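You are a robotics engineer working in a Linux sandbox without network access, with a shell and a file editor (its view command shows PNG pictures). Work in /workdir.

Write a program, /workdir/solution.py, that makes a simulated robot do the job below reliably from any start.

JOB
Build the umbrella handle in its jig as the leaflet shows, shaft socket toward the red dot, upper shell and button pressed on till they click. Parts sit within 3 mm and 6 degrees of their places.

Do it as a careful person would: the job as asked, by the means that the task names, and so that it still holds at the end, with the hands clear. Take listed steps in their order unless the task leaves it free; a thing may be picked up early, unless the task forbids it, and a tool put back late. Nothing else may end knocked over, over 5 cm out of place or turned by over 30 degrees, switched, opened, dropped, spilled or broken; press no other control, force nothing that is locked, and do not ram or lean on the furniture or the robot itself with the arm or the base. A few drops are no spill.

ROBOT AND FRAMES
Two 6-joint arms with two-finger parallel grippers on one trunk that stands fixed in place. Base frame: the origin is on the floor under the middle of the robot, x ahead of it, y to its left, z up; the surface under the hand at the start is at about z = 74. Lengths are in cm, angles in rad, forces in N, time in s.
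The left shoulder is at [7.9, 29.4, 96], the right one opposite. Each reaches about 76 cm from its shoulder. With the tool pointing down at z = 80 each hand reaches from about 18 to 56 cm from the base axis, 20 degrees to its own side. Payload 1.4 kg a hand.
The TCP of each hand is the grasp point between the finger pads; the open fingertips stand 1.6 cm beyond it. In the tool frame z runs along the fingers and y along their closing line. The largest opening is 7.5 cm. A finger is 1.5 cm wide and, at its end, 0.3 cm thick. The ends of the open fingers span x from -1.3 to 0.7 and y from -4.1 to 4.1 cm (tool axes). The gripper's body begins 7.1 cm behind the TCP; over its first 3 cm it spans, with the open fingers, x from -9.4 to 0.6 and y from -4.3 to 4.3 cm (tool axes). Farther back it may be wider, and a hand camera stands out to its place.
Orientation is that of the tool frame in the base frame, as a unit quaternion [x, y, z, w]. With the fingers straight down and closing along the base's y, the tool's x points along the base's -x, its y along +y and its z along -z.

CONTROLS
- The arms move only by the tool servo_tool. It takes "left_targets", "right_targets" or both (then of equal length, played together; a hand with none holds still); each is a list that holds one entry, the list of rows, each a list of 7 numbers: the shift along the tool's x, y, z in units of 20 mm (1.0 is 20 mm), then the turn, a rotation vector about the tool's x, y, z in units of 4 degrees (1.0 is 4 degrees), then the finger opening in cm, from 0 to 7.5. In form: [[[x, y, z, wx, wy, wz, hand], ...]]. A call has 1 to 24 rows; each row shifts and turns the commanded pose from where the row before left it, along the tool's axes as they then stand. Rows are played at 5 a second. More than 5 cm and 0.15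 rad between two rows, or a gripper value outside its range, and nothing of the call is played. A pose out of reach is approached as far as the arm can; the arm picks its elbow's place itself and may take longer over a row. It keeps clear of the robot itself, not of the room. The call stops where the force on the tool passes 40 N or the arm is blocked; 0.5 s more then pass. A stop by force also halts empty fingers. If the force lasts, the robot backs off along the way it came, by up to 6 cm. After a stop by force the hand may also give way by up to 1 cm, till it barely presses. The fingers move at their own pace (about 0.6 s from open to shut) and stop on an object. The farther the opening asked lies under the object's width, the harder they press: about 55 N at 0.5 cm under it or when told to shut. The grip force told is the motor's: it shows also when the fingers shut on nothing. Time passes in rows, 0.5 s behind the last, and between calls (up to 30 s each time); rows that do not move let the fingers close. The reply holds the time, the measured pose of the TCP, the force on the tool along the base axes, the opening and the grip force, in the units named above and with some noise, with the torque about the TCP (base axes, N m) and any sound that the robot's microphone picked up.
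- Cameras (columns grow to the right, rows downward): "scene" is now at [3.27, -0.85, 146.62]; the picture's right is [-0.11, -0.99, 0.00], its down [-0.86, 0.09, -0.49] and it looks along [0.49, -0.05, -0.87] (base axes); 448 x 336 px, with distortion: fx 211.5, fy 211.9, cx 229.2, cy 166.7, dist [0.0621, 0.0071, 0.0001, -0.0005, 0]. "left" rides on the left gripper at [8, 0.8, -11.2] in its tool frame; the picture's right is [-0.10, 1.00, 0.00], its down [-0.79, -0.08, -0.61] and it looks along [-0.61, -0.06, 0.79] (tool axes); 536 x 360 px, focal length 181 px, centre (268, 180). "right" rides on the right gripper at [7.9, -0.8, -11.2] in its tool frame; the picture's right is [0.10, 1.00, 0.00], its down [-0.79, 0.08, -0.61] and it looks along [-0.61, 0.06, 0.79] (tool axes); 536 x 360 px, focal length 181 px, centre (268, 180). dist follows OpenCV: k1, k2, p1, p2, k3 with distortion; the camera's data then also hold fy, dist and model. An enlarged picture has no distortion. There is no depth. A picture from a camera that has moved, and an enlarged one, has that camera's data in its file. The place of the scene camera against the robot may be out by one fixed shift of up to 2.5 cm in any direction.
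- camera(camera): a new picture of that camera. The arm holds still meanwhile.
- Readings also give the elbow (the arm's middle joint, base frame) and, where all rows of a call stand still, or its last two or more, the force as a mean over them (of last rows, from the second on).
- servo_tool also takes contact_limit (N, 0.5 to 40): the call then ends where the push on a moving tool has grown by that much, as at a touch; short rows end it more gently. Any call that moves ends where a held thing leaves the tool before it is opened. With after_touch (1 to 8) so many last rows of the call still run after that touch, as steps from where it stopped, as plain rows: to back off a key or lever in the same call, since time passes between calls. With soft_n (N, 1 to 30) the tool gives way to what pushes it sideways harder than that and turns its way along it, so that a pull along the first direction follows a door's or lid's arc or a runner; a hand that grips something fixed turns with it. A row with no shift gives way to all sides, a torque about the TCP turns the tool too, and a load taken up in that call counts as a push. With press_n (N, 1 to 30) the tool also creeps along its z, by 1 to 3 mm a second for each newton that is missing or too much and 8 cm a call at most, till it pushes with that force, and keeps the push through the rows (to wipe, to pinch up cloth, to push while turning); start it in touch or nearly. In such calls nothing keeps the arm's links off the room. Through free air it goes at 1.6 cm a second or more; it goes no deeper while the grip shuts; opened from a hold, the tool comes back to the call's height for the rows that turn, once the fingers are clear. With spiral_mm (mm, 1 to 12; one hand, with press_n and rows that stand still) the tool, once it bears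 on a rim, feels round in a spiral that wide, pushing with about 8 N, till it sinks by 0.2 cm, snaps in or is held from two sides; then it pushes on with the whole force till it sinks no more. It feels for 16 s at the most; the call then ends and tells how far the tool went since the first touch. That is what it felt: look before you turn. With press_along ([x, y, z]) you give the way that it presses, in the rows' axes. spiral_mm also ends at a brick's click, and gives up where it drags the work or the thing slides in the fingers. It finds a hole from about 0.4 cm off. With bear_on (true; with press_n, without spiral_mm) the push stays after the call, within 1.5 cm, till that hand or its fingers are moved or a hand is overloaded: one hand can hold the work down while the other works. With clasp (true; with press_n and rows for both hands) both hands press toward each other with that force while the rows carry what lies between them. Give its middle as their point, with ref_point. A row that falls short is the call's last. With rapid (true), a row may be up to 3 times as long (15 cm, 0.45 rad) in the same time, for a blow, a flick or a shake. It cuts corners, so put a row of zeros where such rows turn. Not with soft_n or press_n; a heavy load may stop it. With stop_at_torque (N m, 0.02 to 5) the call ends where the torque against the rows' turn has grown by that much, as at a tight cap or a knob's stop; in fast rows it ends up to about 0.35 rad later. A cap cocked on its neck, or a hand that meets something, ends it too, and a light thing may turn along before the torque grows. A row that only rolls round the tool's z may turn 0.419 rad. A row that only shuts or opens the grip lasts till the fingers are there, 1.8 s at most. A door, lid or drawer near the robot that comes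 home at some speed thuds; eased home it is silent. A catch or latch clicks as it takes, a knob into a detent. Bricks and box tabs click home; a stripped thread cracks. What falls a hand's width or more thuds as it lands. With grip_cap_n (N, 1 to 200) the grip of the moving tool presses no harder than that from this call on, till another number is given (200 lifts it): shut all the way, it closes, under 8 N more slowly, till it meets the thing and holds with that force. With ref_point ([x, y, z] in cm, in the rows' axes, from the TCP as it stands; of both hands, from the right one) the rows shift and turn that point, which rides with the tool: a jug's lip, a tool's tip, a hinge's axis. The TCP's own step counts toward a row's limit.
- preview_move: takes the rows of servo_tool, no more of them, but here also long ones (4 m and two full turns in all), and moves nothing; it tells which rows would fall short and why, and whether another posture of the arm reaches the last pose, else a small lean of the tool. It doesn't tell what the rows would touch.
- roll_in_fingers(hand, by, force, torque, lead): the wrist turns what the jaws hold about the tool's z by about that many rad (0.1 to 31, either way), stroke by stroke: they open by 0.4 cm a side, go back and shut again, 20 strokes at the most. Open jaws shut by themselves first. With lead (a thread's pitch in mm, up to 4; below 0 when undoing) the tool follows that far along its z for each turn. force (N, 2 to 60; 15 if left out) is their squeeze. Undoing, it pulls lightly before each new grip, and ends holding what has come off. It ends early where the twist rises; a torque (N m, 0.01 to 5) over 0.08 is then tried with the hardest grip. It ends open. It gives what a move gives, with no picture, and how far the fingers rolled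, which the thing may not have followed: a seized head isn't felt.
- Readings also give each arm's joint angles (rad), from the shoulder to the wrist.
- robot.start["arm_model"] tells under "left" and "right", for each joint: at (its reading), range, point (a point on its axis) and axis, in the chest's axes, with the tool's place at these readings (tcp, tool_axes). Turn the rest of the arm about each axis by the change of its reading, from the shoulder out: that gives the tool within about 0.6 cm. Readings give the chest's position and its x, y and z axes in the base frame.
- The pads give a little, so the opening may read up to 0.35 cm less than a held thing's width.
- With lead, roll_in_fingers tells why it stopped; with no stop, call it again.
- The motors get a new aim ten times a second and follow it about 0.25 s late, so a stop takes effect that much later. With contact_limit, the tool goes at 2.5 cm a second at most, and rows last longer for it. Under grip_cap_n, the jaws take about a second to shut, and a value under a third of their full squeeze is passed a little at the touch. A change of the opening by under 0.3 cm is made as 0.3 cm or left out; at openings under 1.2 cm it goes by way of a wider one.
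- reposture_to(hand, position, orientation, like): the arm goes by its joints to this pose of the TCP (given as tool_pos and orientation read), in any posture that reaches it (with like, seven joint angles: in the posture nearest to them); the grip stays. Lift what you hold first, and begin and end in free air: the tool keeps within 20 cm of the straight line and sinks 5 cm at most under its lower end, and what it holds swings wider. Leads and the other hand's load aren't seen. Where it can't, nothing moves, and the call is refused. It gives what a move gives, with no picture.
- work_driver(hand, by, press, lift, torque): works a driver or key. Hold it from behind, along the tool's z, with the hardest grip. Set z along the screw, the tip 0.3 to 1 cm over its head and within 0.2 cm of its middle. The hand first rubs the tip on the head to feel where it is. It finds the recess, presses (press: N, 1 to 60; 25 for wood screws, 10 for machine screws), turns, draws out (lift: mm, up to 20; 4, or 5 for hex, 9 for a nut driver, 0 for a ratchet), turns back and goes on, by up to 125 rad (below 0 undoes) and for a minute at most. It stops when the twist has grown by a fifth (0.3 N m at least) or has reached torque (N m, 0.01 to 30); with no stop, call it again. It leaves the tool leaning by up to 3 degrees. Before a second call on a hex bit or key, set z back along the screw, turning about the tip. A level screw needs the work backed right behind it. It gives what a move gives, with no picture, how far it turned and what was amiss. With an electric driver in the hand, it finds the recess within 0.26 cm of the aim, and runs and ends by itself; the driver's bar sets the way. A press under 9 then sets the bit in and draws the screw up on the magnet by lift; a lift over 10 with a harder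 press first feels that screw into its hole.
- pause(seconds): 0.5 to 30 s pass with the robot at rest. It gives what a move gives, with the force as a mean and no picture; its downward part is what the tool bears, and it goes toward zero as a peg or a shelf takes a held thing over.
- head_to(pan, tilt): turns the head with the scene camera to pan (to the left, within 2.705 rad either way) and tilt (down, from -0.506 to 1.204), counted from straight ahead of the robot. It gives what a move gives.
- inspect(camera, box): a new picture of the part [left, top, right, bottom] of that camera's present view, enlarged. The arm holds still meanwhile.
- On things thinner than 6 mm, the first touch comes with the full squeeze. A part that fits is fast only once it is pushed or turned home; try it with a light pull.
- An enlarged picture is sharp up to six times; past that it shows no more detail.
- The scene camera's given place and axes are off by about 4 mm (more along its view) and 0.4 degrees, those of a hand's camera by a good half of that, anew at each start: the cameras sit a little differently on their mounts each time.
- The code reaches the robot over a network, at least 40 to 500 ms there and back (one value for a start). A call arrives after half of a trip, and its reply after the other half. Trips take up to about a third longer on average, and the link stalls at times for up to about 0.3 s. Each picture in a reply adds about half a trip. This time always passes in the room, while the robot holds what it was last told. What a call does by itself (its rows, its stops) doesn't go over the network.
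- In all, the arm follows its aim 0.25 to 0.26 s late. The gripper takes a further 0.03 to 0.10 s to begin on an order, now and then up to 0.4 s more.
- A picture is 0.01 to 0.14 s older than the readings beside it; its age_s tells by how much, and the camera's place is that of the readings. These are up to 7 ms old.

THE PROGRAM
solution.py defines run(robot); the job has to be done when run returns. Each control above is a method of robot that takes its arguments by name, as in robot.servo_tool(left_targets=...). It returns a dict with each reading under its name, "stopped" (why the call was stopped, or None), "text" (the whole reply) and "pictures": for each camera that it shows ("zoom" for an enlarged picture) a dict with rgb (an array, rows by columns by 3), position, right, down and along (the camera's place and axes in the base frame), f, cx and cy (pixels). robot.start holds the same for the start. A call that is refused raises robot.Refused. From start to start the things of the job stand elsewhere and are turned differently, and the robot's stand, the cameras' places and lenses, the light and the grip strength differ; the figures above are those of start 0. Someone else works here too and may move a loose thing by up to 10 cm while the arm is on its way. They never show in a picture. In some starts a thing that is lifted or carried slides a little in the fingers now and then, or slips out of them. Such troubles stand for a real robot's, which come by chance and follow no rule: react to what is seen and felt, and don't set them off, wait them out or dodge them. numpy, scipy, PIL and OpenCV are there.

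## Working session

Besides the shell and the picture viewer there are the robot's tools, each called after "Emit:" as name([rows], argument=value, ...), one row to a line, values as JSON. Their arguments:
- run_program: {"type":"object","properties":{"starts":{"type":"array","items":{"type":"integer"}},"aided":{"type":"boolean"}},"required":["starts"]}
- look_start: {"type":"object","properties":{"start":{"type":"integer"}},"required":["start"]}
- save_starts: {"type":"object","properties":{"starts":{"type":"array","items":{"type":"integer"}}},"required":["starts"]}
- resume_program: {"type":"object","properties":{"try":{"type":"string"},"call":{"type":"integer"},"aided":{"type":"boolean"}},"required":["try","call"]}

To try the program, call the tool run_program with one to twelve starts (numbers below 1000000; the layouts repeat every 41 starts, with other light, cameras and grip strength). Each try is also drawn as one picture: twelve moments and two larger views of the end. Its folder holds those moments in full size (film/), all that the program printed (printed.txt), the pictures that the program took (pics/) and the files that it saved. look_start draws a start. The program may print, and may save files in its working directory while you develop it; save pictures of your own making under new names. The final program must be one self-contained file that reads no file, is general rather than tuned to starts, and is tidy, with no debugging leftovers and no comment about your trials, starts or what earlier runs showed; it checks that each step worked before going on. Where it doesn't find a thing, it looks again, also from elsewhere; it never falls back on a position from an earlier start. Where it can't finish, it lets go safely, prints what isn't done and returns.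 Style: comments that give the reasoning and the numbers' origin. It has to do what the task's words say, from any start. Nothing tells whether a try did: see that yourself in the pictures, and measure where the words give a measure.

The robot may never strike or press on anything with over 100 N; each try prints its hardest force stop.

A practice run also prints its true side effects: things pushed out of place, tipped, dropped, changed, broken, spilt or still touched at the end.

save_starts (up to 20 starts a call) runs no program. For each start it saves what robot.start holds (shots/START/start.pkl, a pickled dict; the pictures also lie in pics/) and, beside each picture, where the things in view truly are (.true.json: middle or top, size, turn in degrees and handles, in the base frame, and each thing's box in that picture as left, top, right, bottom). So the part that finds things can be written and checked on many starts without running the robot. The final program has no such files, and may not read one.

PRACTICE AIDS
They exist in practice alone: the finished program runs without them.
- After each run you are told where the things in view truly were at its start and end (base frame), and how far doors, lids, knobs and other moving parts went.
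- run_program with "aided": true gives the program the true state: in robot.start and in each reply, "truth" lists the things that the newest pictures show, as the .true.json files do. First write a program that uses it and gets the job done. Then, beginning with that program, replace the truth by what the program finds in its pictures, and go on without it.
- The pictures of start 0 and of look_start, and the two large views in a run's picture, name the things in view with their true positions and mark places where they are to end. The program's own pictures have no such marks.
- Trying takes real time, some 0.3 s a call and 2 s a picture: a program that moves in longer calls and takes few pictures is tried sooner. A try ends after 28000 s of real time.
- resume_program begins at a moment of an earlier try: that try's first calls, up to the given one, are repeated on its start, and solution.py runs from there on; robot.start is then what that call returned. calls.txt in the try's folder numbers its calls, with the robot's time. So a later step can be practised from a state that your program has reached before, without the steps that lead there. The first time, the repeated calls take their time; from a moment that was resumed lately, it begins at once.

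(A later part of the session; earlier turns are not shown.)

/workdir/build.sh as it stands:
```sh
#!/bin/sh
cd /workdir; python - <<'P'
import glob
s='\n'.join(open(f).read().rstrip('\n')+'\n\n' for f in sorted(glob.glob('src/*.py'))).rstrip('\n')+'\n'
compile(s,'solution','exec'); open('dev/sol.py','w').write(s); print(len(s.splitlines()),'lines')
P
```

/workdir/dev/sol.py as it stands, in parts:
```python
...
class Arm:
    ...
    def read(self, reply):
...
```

```bash
cd /workdir; sed -n 1900,2270p dev/sol.py
```

```text
        """Where to set the part down from this hand on it, for one of the onward holds to take it up.

        Returns the cost and the part's pose there, before its lean.
        """
        room, part, thing = self.room, step.part, self.room.things[step.part]
        stance = least_lean(part, hand, hold.width)[0]
        space = np.minimum(room.free + 0.5, self.elbow_room(thing))
        places = TableView.GRID[::13, ::13][space[::13, ::13] > 2]
        if not len(places):
            return np.inf, None
        turns = np.array([turn(z=yaw) for yaw in np.radians(np.arange(0, 360, 20))])
        rims = part.point[::8] @ turns[:, :2, :3].transpose(0, 2, 1) + places[:, None, None]
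        margins = TableView.lookup(space, rims.reshape(-1, 2)).reshape(rims.shape[:3]).min(2)
        # 1.5 cm round the part are needed, 3 are welcome.
        crowded = np.where(margins > 1.5, np.maximum(0, 3 - margins), np.inf)
        for each in (thing, room.things[JIG]):
            crowded += 0.02 * np.linalg.norm(places - each.pose[:2, 3], axis=1)[:, None]
        chosen = np.argsort(crowded.min(1))[:70]
        spots = np.vstack([shift(*places[i], room.level) @ turns for i in chosen])
        costs = crowded[chosen].ravel() + self.rate(hold.arm, spots @ stance @ hand, hold.width + PICK_SPARE, [thing])
        later = np.full(len(spots), NO_WAY)
        for each in onward:
            later = np.minimum(later, each.cost + self.rate(each.arm, spots @ each.hand,
                                                            each.width + PICK_SPARE, [thing]))
        # It can be taken up by any of its like sides.
        later = later.reshape(len(spots) // 18, part.turns or 18, -1)
        costs += np.broadcast_to(later.min(1, keepdims=True), later.shape).ravel()
        return costs.min(), spots[costs.argmin()]

    def distance_from_arms(self, place):
        return min(np.linalg.norm(place[:2] - arm.chain.foot) for arm in self.room.arms)

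    def needs_drag(self, thing, hold):
        """Whether a part on the table had better be moved than taken with this hold, if there is one."""
        if apply(thing.pose, thing.part.corners)[:, 2].min() > self.room.level + 0.5:
            return False
        if hold is None or self.distance_from_arms(thing.pose[:3, 3]) < EASY_REACH:
            return hold is None
        elbow = hold.arm.solve((thing.pose @ hold.hand)[None])[0][0, Chain.ELBOW]
        return elbow < 0.78 or (hold.cost > 7 and len(self.mishaps) > 1)

    def hook(self, arm, thing, way):
        """The cost and pose of a hand whose shut fingertips, level with the part's top, can draw it along the way."""
        corners = apply(thing.pose, thing.part.corners)
        face = corners[corners[:, 2] > corners[:, 2].max() - 0.2]
        top, back = face.mean(0), -unit(way)
        edge = ((face - top) @ back).max()
        bearing = np.arctan2(*(top[:2] - arm.chain.foot)[::-1])
        angles = np.radians(list(itertools.product((-15, 0, 15), range(20, 66, 3), range(-90, 91, 15))))
        hands = np.array([turn(z=bearing + yaw) @ turn(y=np.pi - lean) @ turn(z=roll) for yaw, lean, roll in angles])
        tips = finger_skin(hands, 0)
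        lowest = tips[np.arange(len(tips)), tips[..., 2].argmin(1)]
        # Past the edge the tips hook the part; on its top they slip by half of the way.
        for slip, reach in enumerate((edge + 0.8, edge + 0.3, 0.6 * edge, 0)):
            hands[:, :3, 3] = top + reach * back - lowest
            costs = sum(self.rate(arm, shift(*share * way) @ hands, 0, [thing]) for share in (0, 0.5, 1))
            if np.isfinite(costs.min()):
                break
        return slip + 0.2 * costs.min(), hands[costs.argmin()]

    def drag(self, thing):
        """How to draw a part nearer or into the open: the arm, its hand and the way; or None."""
        corners, space, ways = apply(thing.pose, thing.part.corners), self.elbow_room(thing), []
        for length, (x, y) in itertools.product((4, 7), circle(0, 0, 1, 18)):
            track = np.linspace(0, length, 8)[:, None] * (x, y, 0)
            gaps = TableView.lookup(space, (corners + track[:, None]).reshape(-1, 3)).reshape(8, -1).min(1)
            # A part strays from a fingertip, so it has to keep off other things; 3 cm at the end leave room to take it.
            if gaps.min() >= min(gaps[0] - 0.2, 1.5):
                away = self.distance_from_arms(thing.pose[:3, 3] + track[-1])
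                ways.append((max(away, EASY_REACH) + 2 * max(0, 3 - gaps[-1]) + 0.1 * length, track[-1]))
        options = [(np.inf, None)]
        for (cost, way), arm in itertools.product(sorted(ways, key=lambda way: way[0])[:5], self.room.arms):
            more, hand = self.hook(arm, thing, way)
            options.append((cost + more, (arm, hand, way)))
        return min(options, key=lambda option: option[0])[1]

    def seating_holds(self, step):
        holds = self.holds(step, self.room.seat_of(step), True)
        for hold in holds:
            hold.cost += sight_cost(step, hold)
        return holds

    @staticmethod
    def best_few(holds):
        """The cheapest hold for each arm, width and side of the part; three at the most."""
        kinds = {}
        for hold in sorted(holds, key=lambda hold: hold.cost):
            if np.isfinite(hold.cost):
                kinds.setdefault((hold.arm, hold.width, hold.hand[0, 0] + hold.hand[1, 0] > 0), hold)
        return list(kinds.values())[:3]

    def plan(self, step):
        """The hold to take the part with, and the holds to go on with if it needs a stop; or None."""
        thing = self.room.things[step.part]
        picks, places = self.holds(step, thing.pose, False), self.seating_holds(step)
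        pick, place = min(zip(picks, places), key=lambda pair: pair[0].cost + pair[1].cost)
        best, onward = (pick.cost + place.cost, pick, None), self.best_few(places)
        if min(hold.cost for hold in picks) > 5:
            picks += [hold for arm in self.room.arms for hold in self.loose_holds(arm, thing)]
        for hold in self.best_few(picks) if onward else ():
            if hold.cost + STOP_COST + onward[0].cost < best[0]:
                cost = hold.cost + STOP_COST + self.best_stop(step, hold, hold.hand, onward)[0]
                best = min(best, (cost, hold, onward), key=lambda option: option[0])
        return best[1:] if best[0] < NO_WAY else (None, None)


# ----------------------------------------------------------------------------
# The job
# ----------------------------------------------------------------------------

GRIP_FORCE = 40
# Push fits go home under 6 to 30 N; the robot stops a move at 40.
PRESS_FORCE = 32
# Where to aim when a part has come to rest on a rim: along and across the
# camera's line of sight, which is the less certain way, about the play apart.
PECKS = [(0, 0), (0.1, 0), (-0.1, 0), (0.2, 0), (-0.2, 0), (0, 0.1), (0, -0.1)]
# A part sits if it is this near to its seat: cm sideways, cm up, rad. The job allows
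# 0.3 cm and 6 degrees; a part that is caught on a rib is 0.7 cm up or leans by over 10.
SITS = np.array([0.25, 0.3, np.radians(5)])
# How far a part that was let go over its seat is likely to be off it: if all went well, and if it is caught.
SEATED, CAUGHT = np.array([(0.08, 0.08, 0.15, 0.04, 0.04, 0.04), (0.25, 0.25, 0.45, 0.2, 0.2, 0.2)])
ATTEMPTS = 15


class Job:
    def __init__(self, robot):
        self.room = Room(robot)
        self.arms, self.things = self.room.arms, self.room.things
        self.planner = Planner(self.room)
        # shaken: a hand has been at the jig since the shell was last found in its place.
        self.done, self.shaken = set(), False
        # The views that the present step's searches have used; a new search should differ.
        self.views = []

    # ---- Finding the things

    def survey(self):
        room = self.room
        unsure = [arm for arm in self.arms if not room.calibrate(arm)]
        for arm in self.arms:
            room.park(arm)
        # There is another background behind the fingers now.
        for arm in unsure:
            room.calibrate(arm)
        room.find_workplace()
        for part in (LOWER, UPPER, BUTTON, EYE, BLOCK, CATCH, SOCKET, SPRING):
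            room.find(room.scene, room.overview, part)
        room.chart()
        for arm in self.arms:
            self.learn_errors(arm)
        room.chart()
        # A part that has not been seen could be run over.
        for step in STEPS:
            if not self.things[step.part].seen:
                self.search(step)

    def misses_jig(self, arm, distance, elevations, used):
        """Takes the arm's camera to a new view of the jig; true if it fails to show where it is expected."""
        room, jig = self.room, self.things[JIG]
        return room.go_and_see([arm], jig.pose[:3, 3], distance, elevations, used) and not room.look(arm.camera, jig)

    def learn_errors(self, arm):
        """Three views of the jig tell the errors of an arm's joints, and the head's; each has two tries."""
        used = []
        for distance, elevations in ((30, (60, 75)), (25, (55, 70)), (23, (45, 60))):
            if self.misses_jig(arm, distance, elevations, used):
                self.misses_jig(arm, distance, elevations, used)

    def confirm(self, thing):
        """Whether a find shows from another side too; a shadow or a false pose does not."""
        room, part, jig = self.room, thing.part, self.things[JIG]
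        for _ in range(3):
            middle = apply(thing.pose, part.middle)
            arm = (room.go_and_see(self.arms, middle, 19, (55, 70, 85), self.views)
                   or room.go_and_see(self.arms, middle, 25, (35, 45, 60, 75), self.views))
            if not arm:
                break
            on_jig = thing.parent is not room.table
            if on_jig:
                room.look(arm.camera, jig)
            thing.loosen(np.repeat((0.15, 0.05), 3))
            if room.look(arm.camera, thing, 0.68):
                return True
            # From one side, a part that leans toward the camera looks much like one that leans away.
            if not on_jig or not room.find_on_jig(arm.camera, room.snap(arm.camera, [middle], part.radius + 1.5), part):
                break
        thing.seen = False
        return False

    def scan_table(self, part, place, again=True):
        """Searches the table within 10 cm of a place with a hand's camera."""
        room, target = self.room, np.r_[place[:2], self.room.level]
        arm = room.go_and_see(self.arms, target, 24, (45, 60, 75, 88), self.views)
        picture = arm and room.snap(arm.camera, target + np.c_[circle(0, 0, 10, 8), np.zeros(8)], 1)
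        if not picture or not room.find(arm.camera, picture, part, True):
            return False
        corners = apply(self.things[part].pose, part.corners)
        if again and not picture.holds(picture.project(apply(inverse(arm.camera.pose), corners))).all():
            # Cut off by the picture's edge, it may seem to lie another way up.
            self.scan_table(part, corners.mean(0), False)
        return True

    def scan_jig(self, step):
        """Searches the jig and the shell with a hand's camera."""
        room, jig = self.room, self.things[JIG]
        arm = room.go_and_see(self.arms, jig.pose[:3, 3], 20, (65, 75, 88), self.views)
        if not arm or not room.look(arm.camera, jig):
            return False
        picture = room.snap(arm.camera, apply(jig.pose, JIG.corners), 2)
        # Once its turn has come, the part may have fallen into its seat, where little of it shows.
        if self.done.issuperset(STEPS[:STEPS.index(step)]) and self.shows_at_seat(step, arm.camera, picture, SEATED):
            return True
        return room.find_on_jig(arm.camera, picture, step.part)

    def scan(self, step, place):
        """Whether the step's part is found round a place on the table, or on the jig if the place is JIG."""
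        found = self.scan_jig(step) if place is JIG else self.scan_table(step.part, place)
        return bool(found) and self.confirm(self.things[step.part])

    def search(self, step):
        """Looks where the part last was, then with the head, then all over with the hands; true if found."""
        room, part = self.room, step.part
        thing, jig = self.things[part], self.things[JIG].pose
        last = thing.pose[:3, 3] if thing.parent else jig[:3, 3]
        off_jig = JIG.depth(apply(inverse(jig), [last]))[0]
        # What has slipped from a hand may have flown on for 9 cm.
        near = [JIG, last, JIG, last, JIG] if off_jig < 9 * self.shaken else [last]
        if thing.parent and any(self.scan(step, place) for place in near):
            return True
        for arm in self.arms:
            room.park(arm)
        room.take_overview()
        # From that far a letter on a box can pass for a small part, so the head only gives a hint.
        hints = [thing.pose[:3, 3]] if room.find(room.scene, room.overview, part, True, 0.5) else []
        thing.seen = False
        # Places 13 cm apart before and beside the leaflet; those that the head does not see well come first.
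        grid = TableView.GRID[40::65, ::65].reshape(-1, 2)
        before = apply(inverse(self.things[LEAFLET].pose), np.c_[grid, np.full(len(grid), TABLE)])[:, 1] < 2
        grid = grid[before & (TableView.lookup(room.inland, grid) > -4)
                    & (np.linalg.norm(grid - jig[:2, 3], axis=1) < WORKPLACE - 10)]
        grid = grid[np.argsort(np.linalg.norm(grid - last[:2], axis=1) + 3 * TableView.lookup(room.free, grid))]
        # The jig has the most places to hide in, so it gets a look from a new side every so often.
        rounds = [[last, JIG, *some] for some in np.array_split(grid, 3)]
        return any(self.scan(step, place) for place in 2 * sum(rounds, hints))

    # ---- Checking

    def sight(self, arm, thing, least):
        """Measures a part on the table, which the hand may have brushed."""
        if not self.room.look(arm.camera, thing, least):
            thing.loosen(np.repeat((0.25, 0.05), 3))
            thing.seen = self.room.look(arm.camera, thing, 0.7)
            if not thing.seen:
                raise Trouble(f'the {thing.part.name} is not where it was')

    def check_hold(self, arm, picture=None):
        """Measures how the part sits in the fingers; it may have slid since the last look."""
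        room, thing = self.room, arm.held
        if arm.gap < arm.hold.width - 0.6:
            raise Trouble(f'the {thing.part.name} has left the fingers')
        for doubt, least in ((0.01 if picture else 0.03, 0.68), (0.15, 0.68), (0.3, 0.6)):
            thing.loosen(np.repeat((doubt, 0.7 * doubt), 3))
            if room.observe(arm.camera, picture, thing, least) if picture else room.look(arm.camera, thing, least):
                return
        raise Trouble(f'the {thing.part.name} does not show in the fingers')

    def watch(self, arm, step):
        """Measures what the step's part goes onto, and the part itself if it is held.

        Returns the picture, or None if what it goes onto does not show.
        """
        room, shows = self.room, True
        points = np.vstack([apply(self.things[part].pose, part.corners) for part in (step.part, LOWER)])
        picture = room.snap(arm.camera, points, 0.4)
        base = self.things[step.base]
        if step.part is UPPER:
            # It hides the lower shell, and the jig round them tells as much.
            room.observe(arm.camera, picture, self.things[JIG], 0.5)
            room.observe(arm.camera, picture, base, 0.5)
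        elif not room.observe(arm.camera, picture, base, 0.5):
            base.loosen(np.repeat((0.15, 0.02), 3))
            shows = room.look(arm.camera, base, 0.55)
        if arm.held:
            self.check_hold(arm, picture)
        return picture if shows else None

    def misfit(self, step):
        """How far the part is off its seat, in shares of what is allowed."""
        part, off = step.part, inverse(self.room.seat_of(step)) @ self.things[step.part].pose
        miss = apply(off, part.middle) - part.middle
        angle = tilt_of(off)
        if part.turns:
            angle = np.linalg.norm(rot_vector((off @ repeats_of(part))[:, :3, :3]), axis=1).min()
        return np.max(np.array([np.linalg.norm(miss[:2]), abs(miss[2]), angle]) / SITS)

    def shows_at_seat(self, step, camera, picture, doubt):
        """Forgets where the part was, and looks for it within that doubt of its seat."""
        room, thing = self.room, self.things[step.part]
        repeat = min(repeats_of(step.part), key=lambda repeat: np.linalg.norm(
            (room.seat_of(step) @ repeat - thing.pose)[:3, :3]))
        thing.restart(self.things[step.base], step.seat @ repeat, doubt)
        thing.seen = room.observe(camera, picture, thing, 0.68)
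        return thing.seen

    def shows_again(self, thing, camera, picture, doubt):
        thing.loosen(doubt)
        return self.room.observe(camera, picture, thing, 0.68)

    def check_seat(self, step, arm):
        """Whether a part that should be in its seat is: seen from where the hand is, then from two more sides."""
        room, thing, used = self.room, self.things[step.part], []
        # The views in a row that agree on where the part is, and how many have to.
        agreed, needed, pictures = 0, 1, 0
        for view in range(3):
            if view or arm is None:
                arm = room.go_and_see(self.arms, room.seat_of(step)[:3, 3], 19, (55, 70, 85), used) or arm
            if arm is None:
                break
            room.look(arm.camera, self.things[JIG])
            if step.base is LOWER:
                # The shell has play in the jig, and fingers that open inside it can shift it.
                room.let_slide(self.things[LOWER], 0.11, 0.01)
            picture = self.watch(arm, step)
            if not picture:
                continue
            pictures += 1
            if agreed and any(self.shows_again(thing, arm.camera, picture, 0.4 * doubt) for doubt in (SEATED, CAUGHT)):
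                agreed += 1
            else:
                agreed = int(any(self.shows_at_seat(step, arm.camera, picture, doubt) for doubt in (SEATED, CAUGHT)))
            if agreed >= needed and self.misfit(step) < 1:
                return True
            if agreed:
                # It takes two views to outweigh one that has shown it off its seat.
                needed = 2
        if not pictures:
            raise Trouble(f'the {step.base.name} does not show in its place')
        return False

    # ---- Taking and letting go

    def pick(self, thing, hold):
        room, arm, name = self.room, hold.arm, thing.part.name

        def goal(back=0.0):
            return thing.pose @ shift(*back * hold.back) @ hold.hand

        room.park(room.other(arm))
        room.travel(arm, goal(4.0))
        arm.grip(hold.width + hold.spare)
        room.let_slide(thing, 0.2, 0.05)
        self.sight(arm, thing, 0.65)
        if room.is_reversed(arm.camera, thing):
            raise Trouble(f'the {name} lies the other way round')
        arm.move(goal(2.0), pace=0.5)
        self.sight(arm, thing, 0.65)
        arm.move(goal(0.2), pace=0.5)
        for _ in range(5):
            self.sight(arm, thing, 0.55)
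            miss = (goal() - arm.pose)[:3, 3]
            if np.all(np.abs(miss) < (0.13, 0.13, 0.08)):
                break
            if (arm.reading - arm.aim)[2, 3] > 1:
                raise Trouble(f'the fingers are held up over the {name}')
            arm.glide(shift(*0.8 * miss) @ arm.aim)
        arm.grip(max(hold.width - 1.0, 0), grip_cap_n=GRIP_FORCE)
        if not -0.4 < arm.gap - hold.width < (0.2 if hold.grip else 0.9):
            room.let_slide(thing, 0.4, 0.2)
            raise Trouble(f'the fingers did not close on the {name}')
        thing.hand_over(arm)
        arm.held, arm.hold = thing, hold
```

```bash
cd /workdir; sed -n 2270,2620p dev/sol.py
```

```text
        arm.held, arm.hold = thing, hold
        # The jaws have drawn it to their middle and may have turned it.
        thing.local = shift(y=-apply(thing.local, hold.centre)[1]) @ thing.local
        thing.loosen(np.repeat((0.05, 0.03) if hold.grip else (0.15, 0.15), 3))
        arm.rise(1.5)
        self.check_hold(arm)

    def let_go(self, arm):
        """Opens the fingers as wide as there is room for, and lifts the hand off."""
        openings = np.minimum(arm.gap + np.array([RELEASE_SPARE, 1.1, PICK_SPARE]), arm.OPEN)
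        gaps = self.room.clearance(arm, np.tile(arm.joints, (3, 1)), openings, mind_other=False)
        arm.grip(openings[np.flatnonzero(gaps >= min(gaps[0], 0.15))[-1]])
        if arm.gap < arm.opening - 0.15:
            # The tips bear on the shell's walls from inside, and would lift it.
            arm.grip(arm.gap - 0.3)
        if arm.held:
            arm.held.hand_over(self.room.table)
        arm.held = None
        arm.rise(3.0)

    def set_down(self, step, arm, onward):
        """Puts the held part on bare table, where one of the onward holds can take it."""
        room, thing = self.room, arm.held

        def goal(height):
            hand = inverse(thing.local)
            return raised(spot, height) @ least_lean(step.part, hand, arm.hold.width)[0] @ hand

        cost, spot = self.planner.best_stop(step, arm.hold, inverse(thing.local), onward)
        if np.isinf(cost):
            raise Trouble(f'no place to set the {step.part.name} down')
        room.travel(arm, goal(1.8))
        thing.loosen(np.repeat((0.1, 0.1), 3))
        room.look(arm.camera, thing)
        arm.move(goal(0.8), pace=0.5)
        bottom = goal(-0.3)
        self.lower(arm, lambda: bottom, 0.6)
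        spot[:2, 3] = thing.pose[:2, 3]
        self.let_go(arm)
        room.lay_down(thing, spot, 0.3)
        thing.seen = room.look(arm.camera, thing, 0.65)

    def draw_near(self, thing, arm, hand, way):
        """Drags a part over the table with the shut fingertips."""
        room, on_part = self.room, inverse(thing.pose) @ hand
        room.park(room.other(arm))
        room.travel(arm, raised(hand, 3.0))
        arm.grip(3.0)
        room.let_slide(thing, 0.2, 0.05)
        self.sight(arm, thing, 0.65)
        arm.grip(0, grip_cap_n=GRIP_FORCE)
        arm.move(raised(thing.pose @ on_part, 1.0), pace=0.5)
        self.lower(arm, lambda: raised(thing.pose @ on_part, -0.7), 0.7, lambda: room.look(arm.camera, thing))
        start = arm.pose
        # The arm sags less as it draws in, so the aim sinks to keep up the push.
        arm.glide(shift(*way[:2], -0.3) @ arm.aim, pace=0.3)
        room.lay_down(thing, shift(*(arm.pose - start)[:2, 3]) @ thing.pose, 0.8)
        arm.rise(3.0)
        arm.grip(4.0)
        thing.seen = room.look(arm.camera, thing, 0.65)

    # ---- Putting in

    def seating(self, step, arm):
        """The part's turn and the height to let go at that suit how it sits in the fingers."""
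        thing, hold = arm.held, arm.hold
        options = list(itertools.product(repeats_of(step.part), (0, 0.1, 0.2, 0.3)))
        hands = np.array([self.room.seat_of(step) @ shift(z=hold.grip.lift + more) @ repeat @ inverse(thing.local)
                          for repeat, more in options])
        costs = self.planner.rate(arm, hands, hold.width + RELEASE_SPARE, [thing])
        # A second choice should not turn the hand round over the shell.
        costs += [10 * more for _, more in options] + 0.2 * np.linalg.norm(hands[:, :3, 0] - arm.pose[:3, 0], axis=1)
        if np.isinf(costs.min()):
            raise Trouble(f'the {step.part.name} sits too badly in the fingers')
        repeat, more = options[costs.argmin()]
        return repeat, hold.grip.lift + more

    def place(self, step, arm):
        room, thing = self.room, arm.held

        def goal(height):
            return shift(*aside) @ room.seat_of(step) @ shift(z=height) @ repeat @ inverse(thing.local)

        def go_down(*more):
            left = self.lower(arm, lambda: goal(lift), *more)
            if step.one_rim:
                # Well below that rim, only the fingers can be touching.
                return left * (lift + left > step.entry - 0.5)
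            # Snaps hold a part up by under 0.3 cm. If it is held up a little each time, that is the fingers on a rib.
            return left * (left > 0.25 or (lift + left > 0.3 and tries < 2))

        aside = error = np.zeros(3)
        for _ in range(3):
            # If the part has slid on the way, the hand has to stand otherwise.
            repeat, lift = self.seating(step, arm)
            if np.linalg.norm(between(arm.pose, goal(step.entry + 1.6)) * np.repeat((1, 10), 3)) < 1.5:
                break
            room.travel(arm, goal(step.entry + 1.6))
            self.check_hold(arm)
        room.look(arm.camera, self.things[JIG])
        sight = unit((thing.pose - arm.camera.pose)[:3, 3])
        axes = turn(z=np.arctan2(sight[1], sight[0]))[:3, :2]
        for tries, peck in enumerate([PECKS[0]] * step.one_rim + PECKS):
            aside = error + axes @ peck
            if step.base is not JIG:
                room.let_slide(self.things[LOWER], 0.05, 0.01)
            # Lower down, the hand's shade may hide the shell; from here it has to show.
            if not self.watch(arm, step):
                raise Trouble(f'the {step.base.name} does not show in its place')
            arm.move(goal(step.entry + 0.7), pace=0.4)
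            left = go_down(step.entry - lift, lambda: self.watch(arm, step))
            # Where there is but one rim, the height of the touch tells the error along the line of sight.
            surprise = np.clip(lift + left - step.entry, -0.35, 0.35) * step.one_rim
            if left and abs(surprise) > 0.07:
                error = error + sight * surprise / sight[2]
            elif left and self.sweep(arm, axes):
                left = go_down(np.inf)
            self.watch(arm, step)
            if arm.snapped or (not left and np.linalg.norm((goal(lift) - arm.pose)[:2, 3]) < 0.5):
                if step.base is JIG:
                    # The shell's rounded foot can perch 1 mm up on an end stop; rubbed, it slides off.
                    self.lower(arm, lambda: goal(-0.6), np.inf)
                    self.sweep(arm, axes)
                return
            arm.rise(max(0, step.entry + 1.2 - (arm.pose - goal(0))[2, 3]))
            self.check_hold(arm)
        raise Trouble(f'the {step.part.name} does not go in')

    def lower(self, arm, goal, entry, watch=None):
        """Lowers the hand onto goal() in short steps; returns how far over it it is held up, or 0.

        From entry cm over the goal on, the part may touch what it has to pass.
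        """
        lags, waits = [], 0
        for _ in range(30):
            if watch and (arm.pose - goal())[2, 3] > entry - 0.2:
                watch()
            miss, twist = (goal() - arm.pose)[:3, 3], rot_vector(arm.pose[:3, :3].T @ goal()[:3, :3])
            above, lag = -miss[2] - entry, (arm.reading - arm.aim)[:3, 3]
            if miss[2] > -0.08:
                return 0.0
            # In free air the hand trails its aim by up to 4 mm; each one more is a push of 0.5 N.
            if above > 0.4 or not lags:
                lags.append(np.clip(lag[2], 0, 0.4))
            if lag[2] > np.median(lags) + (1.2 if above > 0.4 else 0.6 if above > -0.35 else 0.9):
                break
            aside = 0.6 * miss[:2]
            # Against a wall the aim would run away, and the part would bind.
            aside[(np.abs(lag[:2]) > 0.5) & (aside * lag[:2] < 0)] = 0
            waiting = 0 < above < 0.45 and np.linalg.norm(miss[:2]) > 0.08 and waits < 4
            waits += waiting
            down = 0.0 if waiting else min(0.22 if above > -0.35 else 0.3, 0.05 - miss[2])
            arm.glide(shift(*aside, -down) @ arm.aim @ turn(*0.4 * twist * (above > 0)), rest=2)
        return -miss[2]

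    @staticmethod
    def sweep(arm, axes):
        """Rubs the part lightly over the rim that it rests on; true if it sinks in.

        The aim swings by up to 7 mm, of which the soft arm passes on about half.
        """
        height, middle = arm.reading[2, 3], raised(arm.aim, 0.35)
        for size in (0.45, 0.7):
            angles = np.arange(1, 19) * 2 * np.pi / 9
            asides = size * np.c_[np.sin(angles), 0.6 * np.sin(1.5 * angles)] @ axes.T
            arm.play([shift(*aside) @ middle for aside in asides] + [middle] * 2)
            if arm.reading[2, 3] < height - 0.2:
                return True
        return False

    @staticmethod
    def press(arm, force):
        """Pushes down, by 2 N more each time, till a snap is heard or up to force; then eases off."""
        start, joints = arm.reading, arm.joints[None]
        for push in np.arange(2, 1.4 * force, 2):
            moved, aim = (arm.reading - start)[:3, 3], arm.chain.bearing_down(joints, push)[0]
            # A snap takes 0.2 cm and the arm bends by 0.025 cm a newton; more means that the fingers slide.
            sliding = np.linalg.norm(moved[:2]) > 0.45 or -moved[2] > 0.6 + 0.025 * push
            if arm.snapped or sliding or np.linalg.norm((aim - arm.reading)[:3, 3]) > Chain.MOST_LAG:
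                break
            if arm.glide(aim, pace=0.4)[arm.side + '_mean force'][2] > force:
                break
        arm.glide(start, pace=0.6)

    def push_home(self, step):
        """Presses on a part that lies loosely in its place with the shut fingers; true if it clicks."""
        room, thing = self.room, self.things[step.part]
        corners = step.part.corners
        top = corners[corners[:, 2] > step.part.high[2] - 0.1].mean(0)
        hands = np.array([Grip(top[0], 0, top[2], 0).hand(yaw, pitch)
                          for yaw in np.radians(np.arange(0, 360, 15)) for pitch in PITCHES])
        # The more upright the fingers, the less they slide.
        costs = np.array([self.planner.rate(arm, thing.pose @ hands, 0, [thing], True) + 8 * hands[:, 2, 2]
                          for arm in self.arms])
        if np.isinf(costs.min()):
            raise Trouble(f'no way to press on the {step.part.name}')
        arm, hand = self.arms[costs.min(1).argmin()], hands[costs.min(0).argmin()]
        room.park(room.other(arm))
        room.travel(arm, raised(thing.pose @ hand, 2.5))
        room.look(arm.camera, self.things[JIG])
        arm.grip(0, grip_cap_n=GRIP_FORCE)
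        arm.move(raised(thing.pose @ hand, 0.9), pace=0.4)
        self.lower(arm, lambda: raised(thing.pose @ hand, -0.8), 0.8, lambda: room.look(arm.camera, self.things[JIG]))
        # A part that only has to slide in gets a light push.
        self.press(arm, PRESS_FORCE if step.clicks else 5)
        arm.rise(2.5)
        arm.grip(4.0)
        return arm.snapped if step.clicks else self.check_seat(step, arm)

    # ---- The steps

    def advance(self, step):
        """Does the next thing that brings the part toward its seat; true once it is there."""
        thing = self.things[step.part]
        lost = not thing.seen
        if lost and not self.search(step):
            raise Lost(f'the {step.part.name} is nowhere in sight')
        if self.shaken and step.base is LOWER and not (step.part is UPPER and self.misfit(step) < 8):
            self.review(STEPS[:STEPS.index(step) if step.part is UPPER else 1])
        self.shaken = False
        if step.part in REVERSIBLE and thing.pose[:3, 2] @ (-0.7, 0, 1) < 0:
            # Its upper side is then the one that a hand reaches more easily.
            thing.turn_over(shift(*step.part.middle) @ turn(x=np.pi) @ shift(*-step.part.middle))
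        if lost and self.misfit(step) < 4:
            return self.settle(step, None)
        hold, onward = self.planner.plan(step)
        drag = self.planner.needs_drag(thing, hold) and self.planner.drag(thing)
        if drag:
            self.draw_near(thing, *drag)
            return False
        if hold is None:
            thing.seen = False
            raise Trouble(f'no way to take the {step.part.name} to its place')
        arm = hold.arm
        self.pick(thing, hold)
        if onward:
            self.set_down(step, arm, onward)
            return False
        self.shaken = True
        self.place(step, arm)
        if step.clicks:
            self.press(arm, step.clicks)
        self.let_go(arm)
        if not self.settle(step, arm):
            raise Trouble(f'the {step.part.name} does not sit')
        self.shaken = False
        return True

    def has_clicked(self, step):
        return step.clicks and any(arm.snapped for arm in self.arms)

    def settle(self, step, arm):
        """Checks a part that lies in or near its seat, and pushes it home if that is all it lacks."""
        sits = self.check_seat(step, arm)
        if self.has_clicked(step) or (sits and not step.clicks):
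            return True
        return self.things[step.part].seen and self.misfit(step) < 2.2 and self.push_home(step)

    def recover(self, step):
        """After a mishap: gets the hands clear, and sets down what one of them still holds."""
        for arm in self.arms:
            thing = arm.held
            if thing:
                # A stop halts the fingers; only when they have shut again does their gap tell.
                arm.glide(arm.aim, rest=5)
            if thing and arm.gap < arm.hold.width - 0.6:
                thing.hand_over(self.room.table)
                arm.held, thing.seen = None, False
            elif arm.snapped if thing else arm.gap > arm.opening + 0.3:
                # A part that has clicked home would take the whole handle up with it.
                self.let_go(arm)
            if arm.pose[2, 3] < self.room.level + 8:
                arm.rise(2.5)
            if arm.held:
                self.set_down(step, arm, self.planner.best_few(self.planner.seating_holds(step)))

    def recheck_arms(self):
        """A mishap may come of a false picture that has spoiled an arm's errors; the jig, being fixed, tells."""
        for arm in [arm for arm in self.arms if not self.room.is_parked(arm)]:
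            if all(self.misses_jig(arm, 25, (55, 70), self.views) for _ in range(2)):
                arm.forget()
                self.learn_errors(arm)

    def install(self, step):
        troubled, self.planner.mishaps, self.views = False, [], []
        for arm in self.arms:
            arm.snapped = False
        for _ in range(ATTEMPTS):
            try:
                if troubled:
                    self.recover(step)
                    self.recheck_arms()
                troubled = False
                if self.has_clicked(step) or self.advance(step):
                    self.done.add(step)
                    return
            except Trouble as trouble:
                print(f'{step.part.name}: {trouble}')
                troubled = True
                self.planner.mishaps.append({arm: arm.pose for arm in self.arms})
        raise Lost(f'the {step.part.name} would not go into its place')

    def build(self):
        try:
            self.survey()
        except Trouble as trouble:
            print(f'looking round: {trouble}')
            self.survey()
        for step in STEPS:
            # The upper shell will hide all else, so that gets a last look first.
            self.shaken |= step.part is UPPER
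            self.install(step)

    def review(self, steps):
        """Looks over the parts of these steps, and puts back any that has shifted."""
        arm = self.room.go_and_see(self.arms, self.things[LOWER].pose[:3, 3], 19, (70, 85), [])
        for step in steps:
            # The catch hides the spring, but sits at its height only on top of it.
            if step.part is not SPRING and not self.check_seat(step, arm):
                self.done.discard(step)
                self.install(step)
                arm = None

    def finish(self):
        """Leaves the hands empty and clear."""
        for arm in self.arms:
            try:
                if arm.held:
                    self.recover(next(step for step in STEPS if step.part is arm.held.part))
            except Trouble:
                # With nowhere better to go, the part is let down where it is till it touches.
                bottom = raised(arm.pose, self.room.level - arm.pose[2, 3])
                self.lower(arm, lambda: bottom, 0)
                self.let_go(arm)
        for arm in self.arms:
            self.room.park(arm)


def run(robot):
    job = Job(robot)
    for stage in (job.build, job.finish):
        try:
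            stage()
        except Exception as trouble:
            # Whatever has ended the work, the hands still have to be emptied and cleared.
            print(f'Giving up: {trouble}')
    missing = [step.part.name for step in STEPS if step not in job.done]
    print('Not in place: ' + ', '.join(missing) if missing else 'The handle is built.')
```

```bash
cd /workdir; find runs -path '*/ov/*' -type f -delete; ./build.sh; cp dev/sol.py solution.py; cp dev/sol.py bak/final_clean_15.py; python -m pyflakes solution.py 2>&1 | head; python -c "import ast;ast.parse(open('solution.py').read())"; grep -n "open(\|pickle\|_log\|truth" solution.py; du -sh runs
```

```text
2617 lines
python3.13: No module named pyflakes
14G	runs
```

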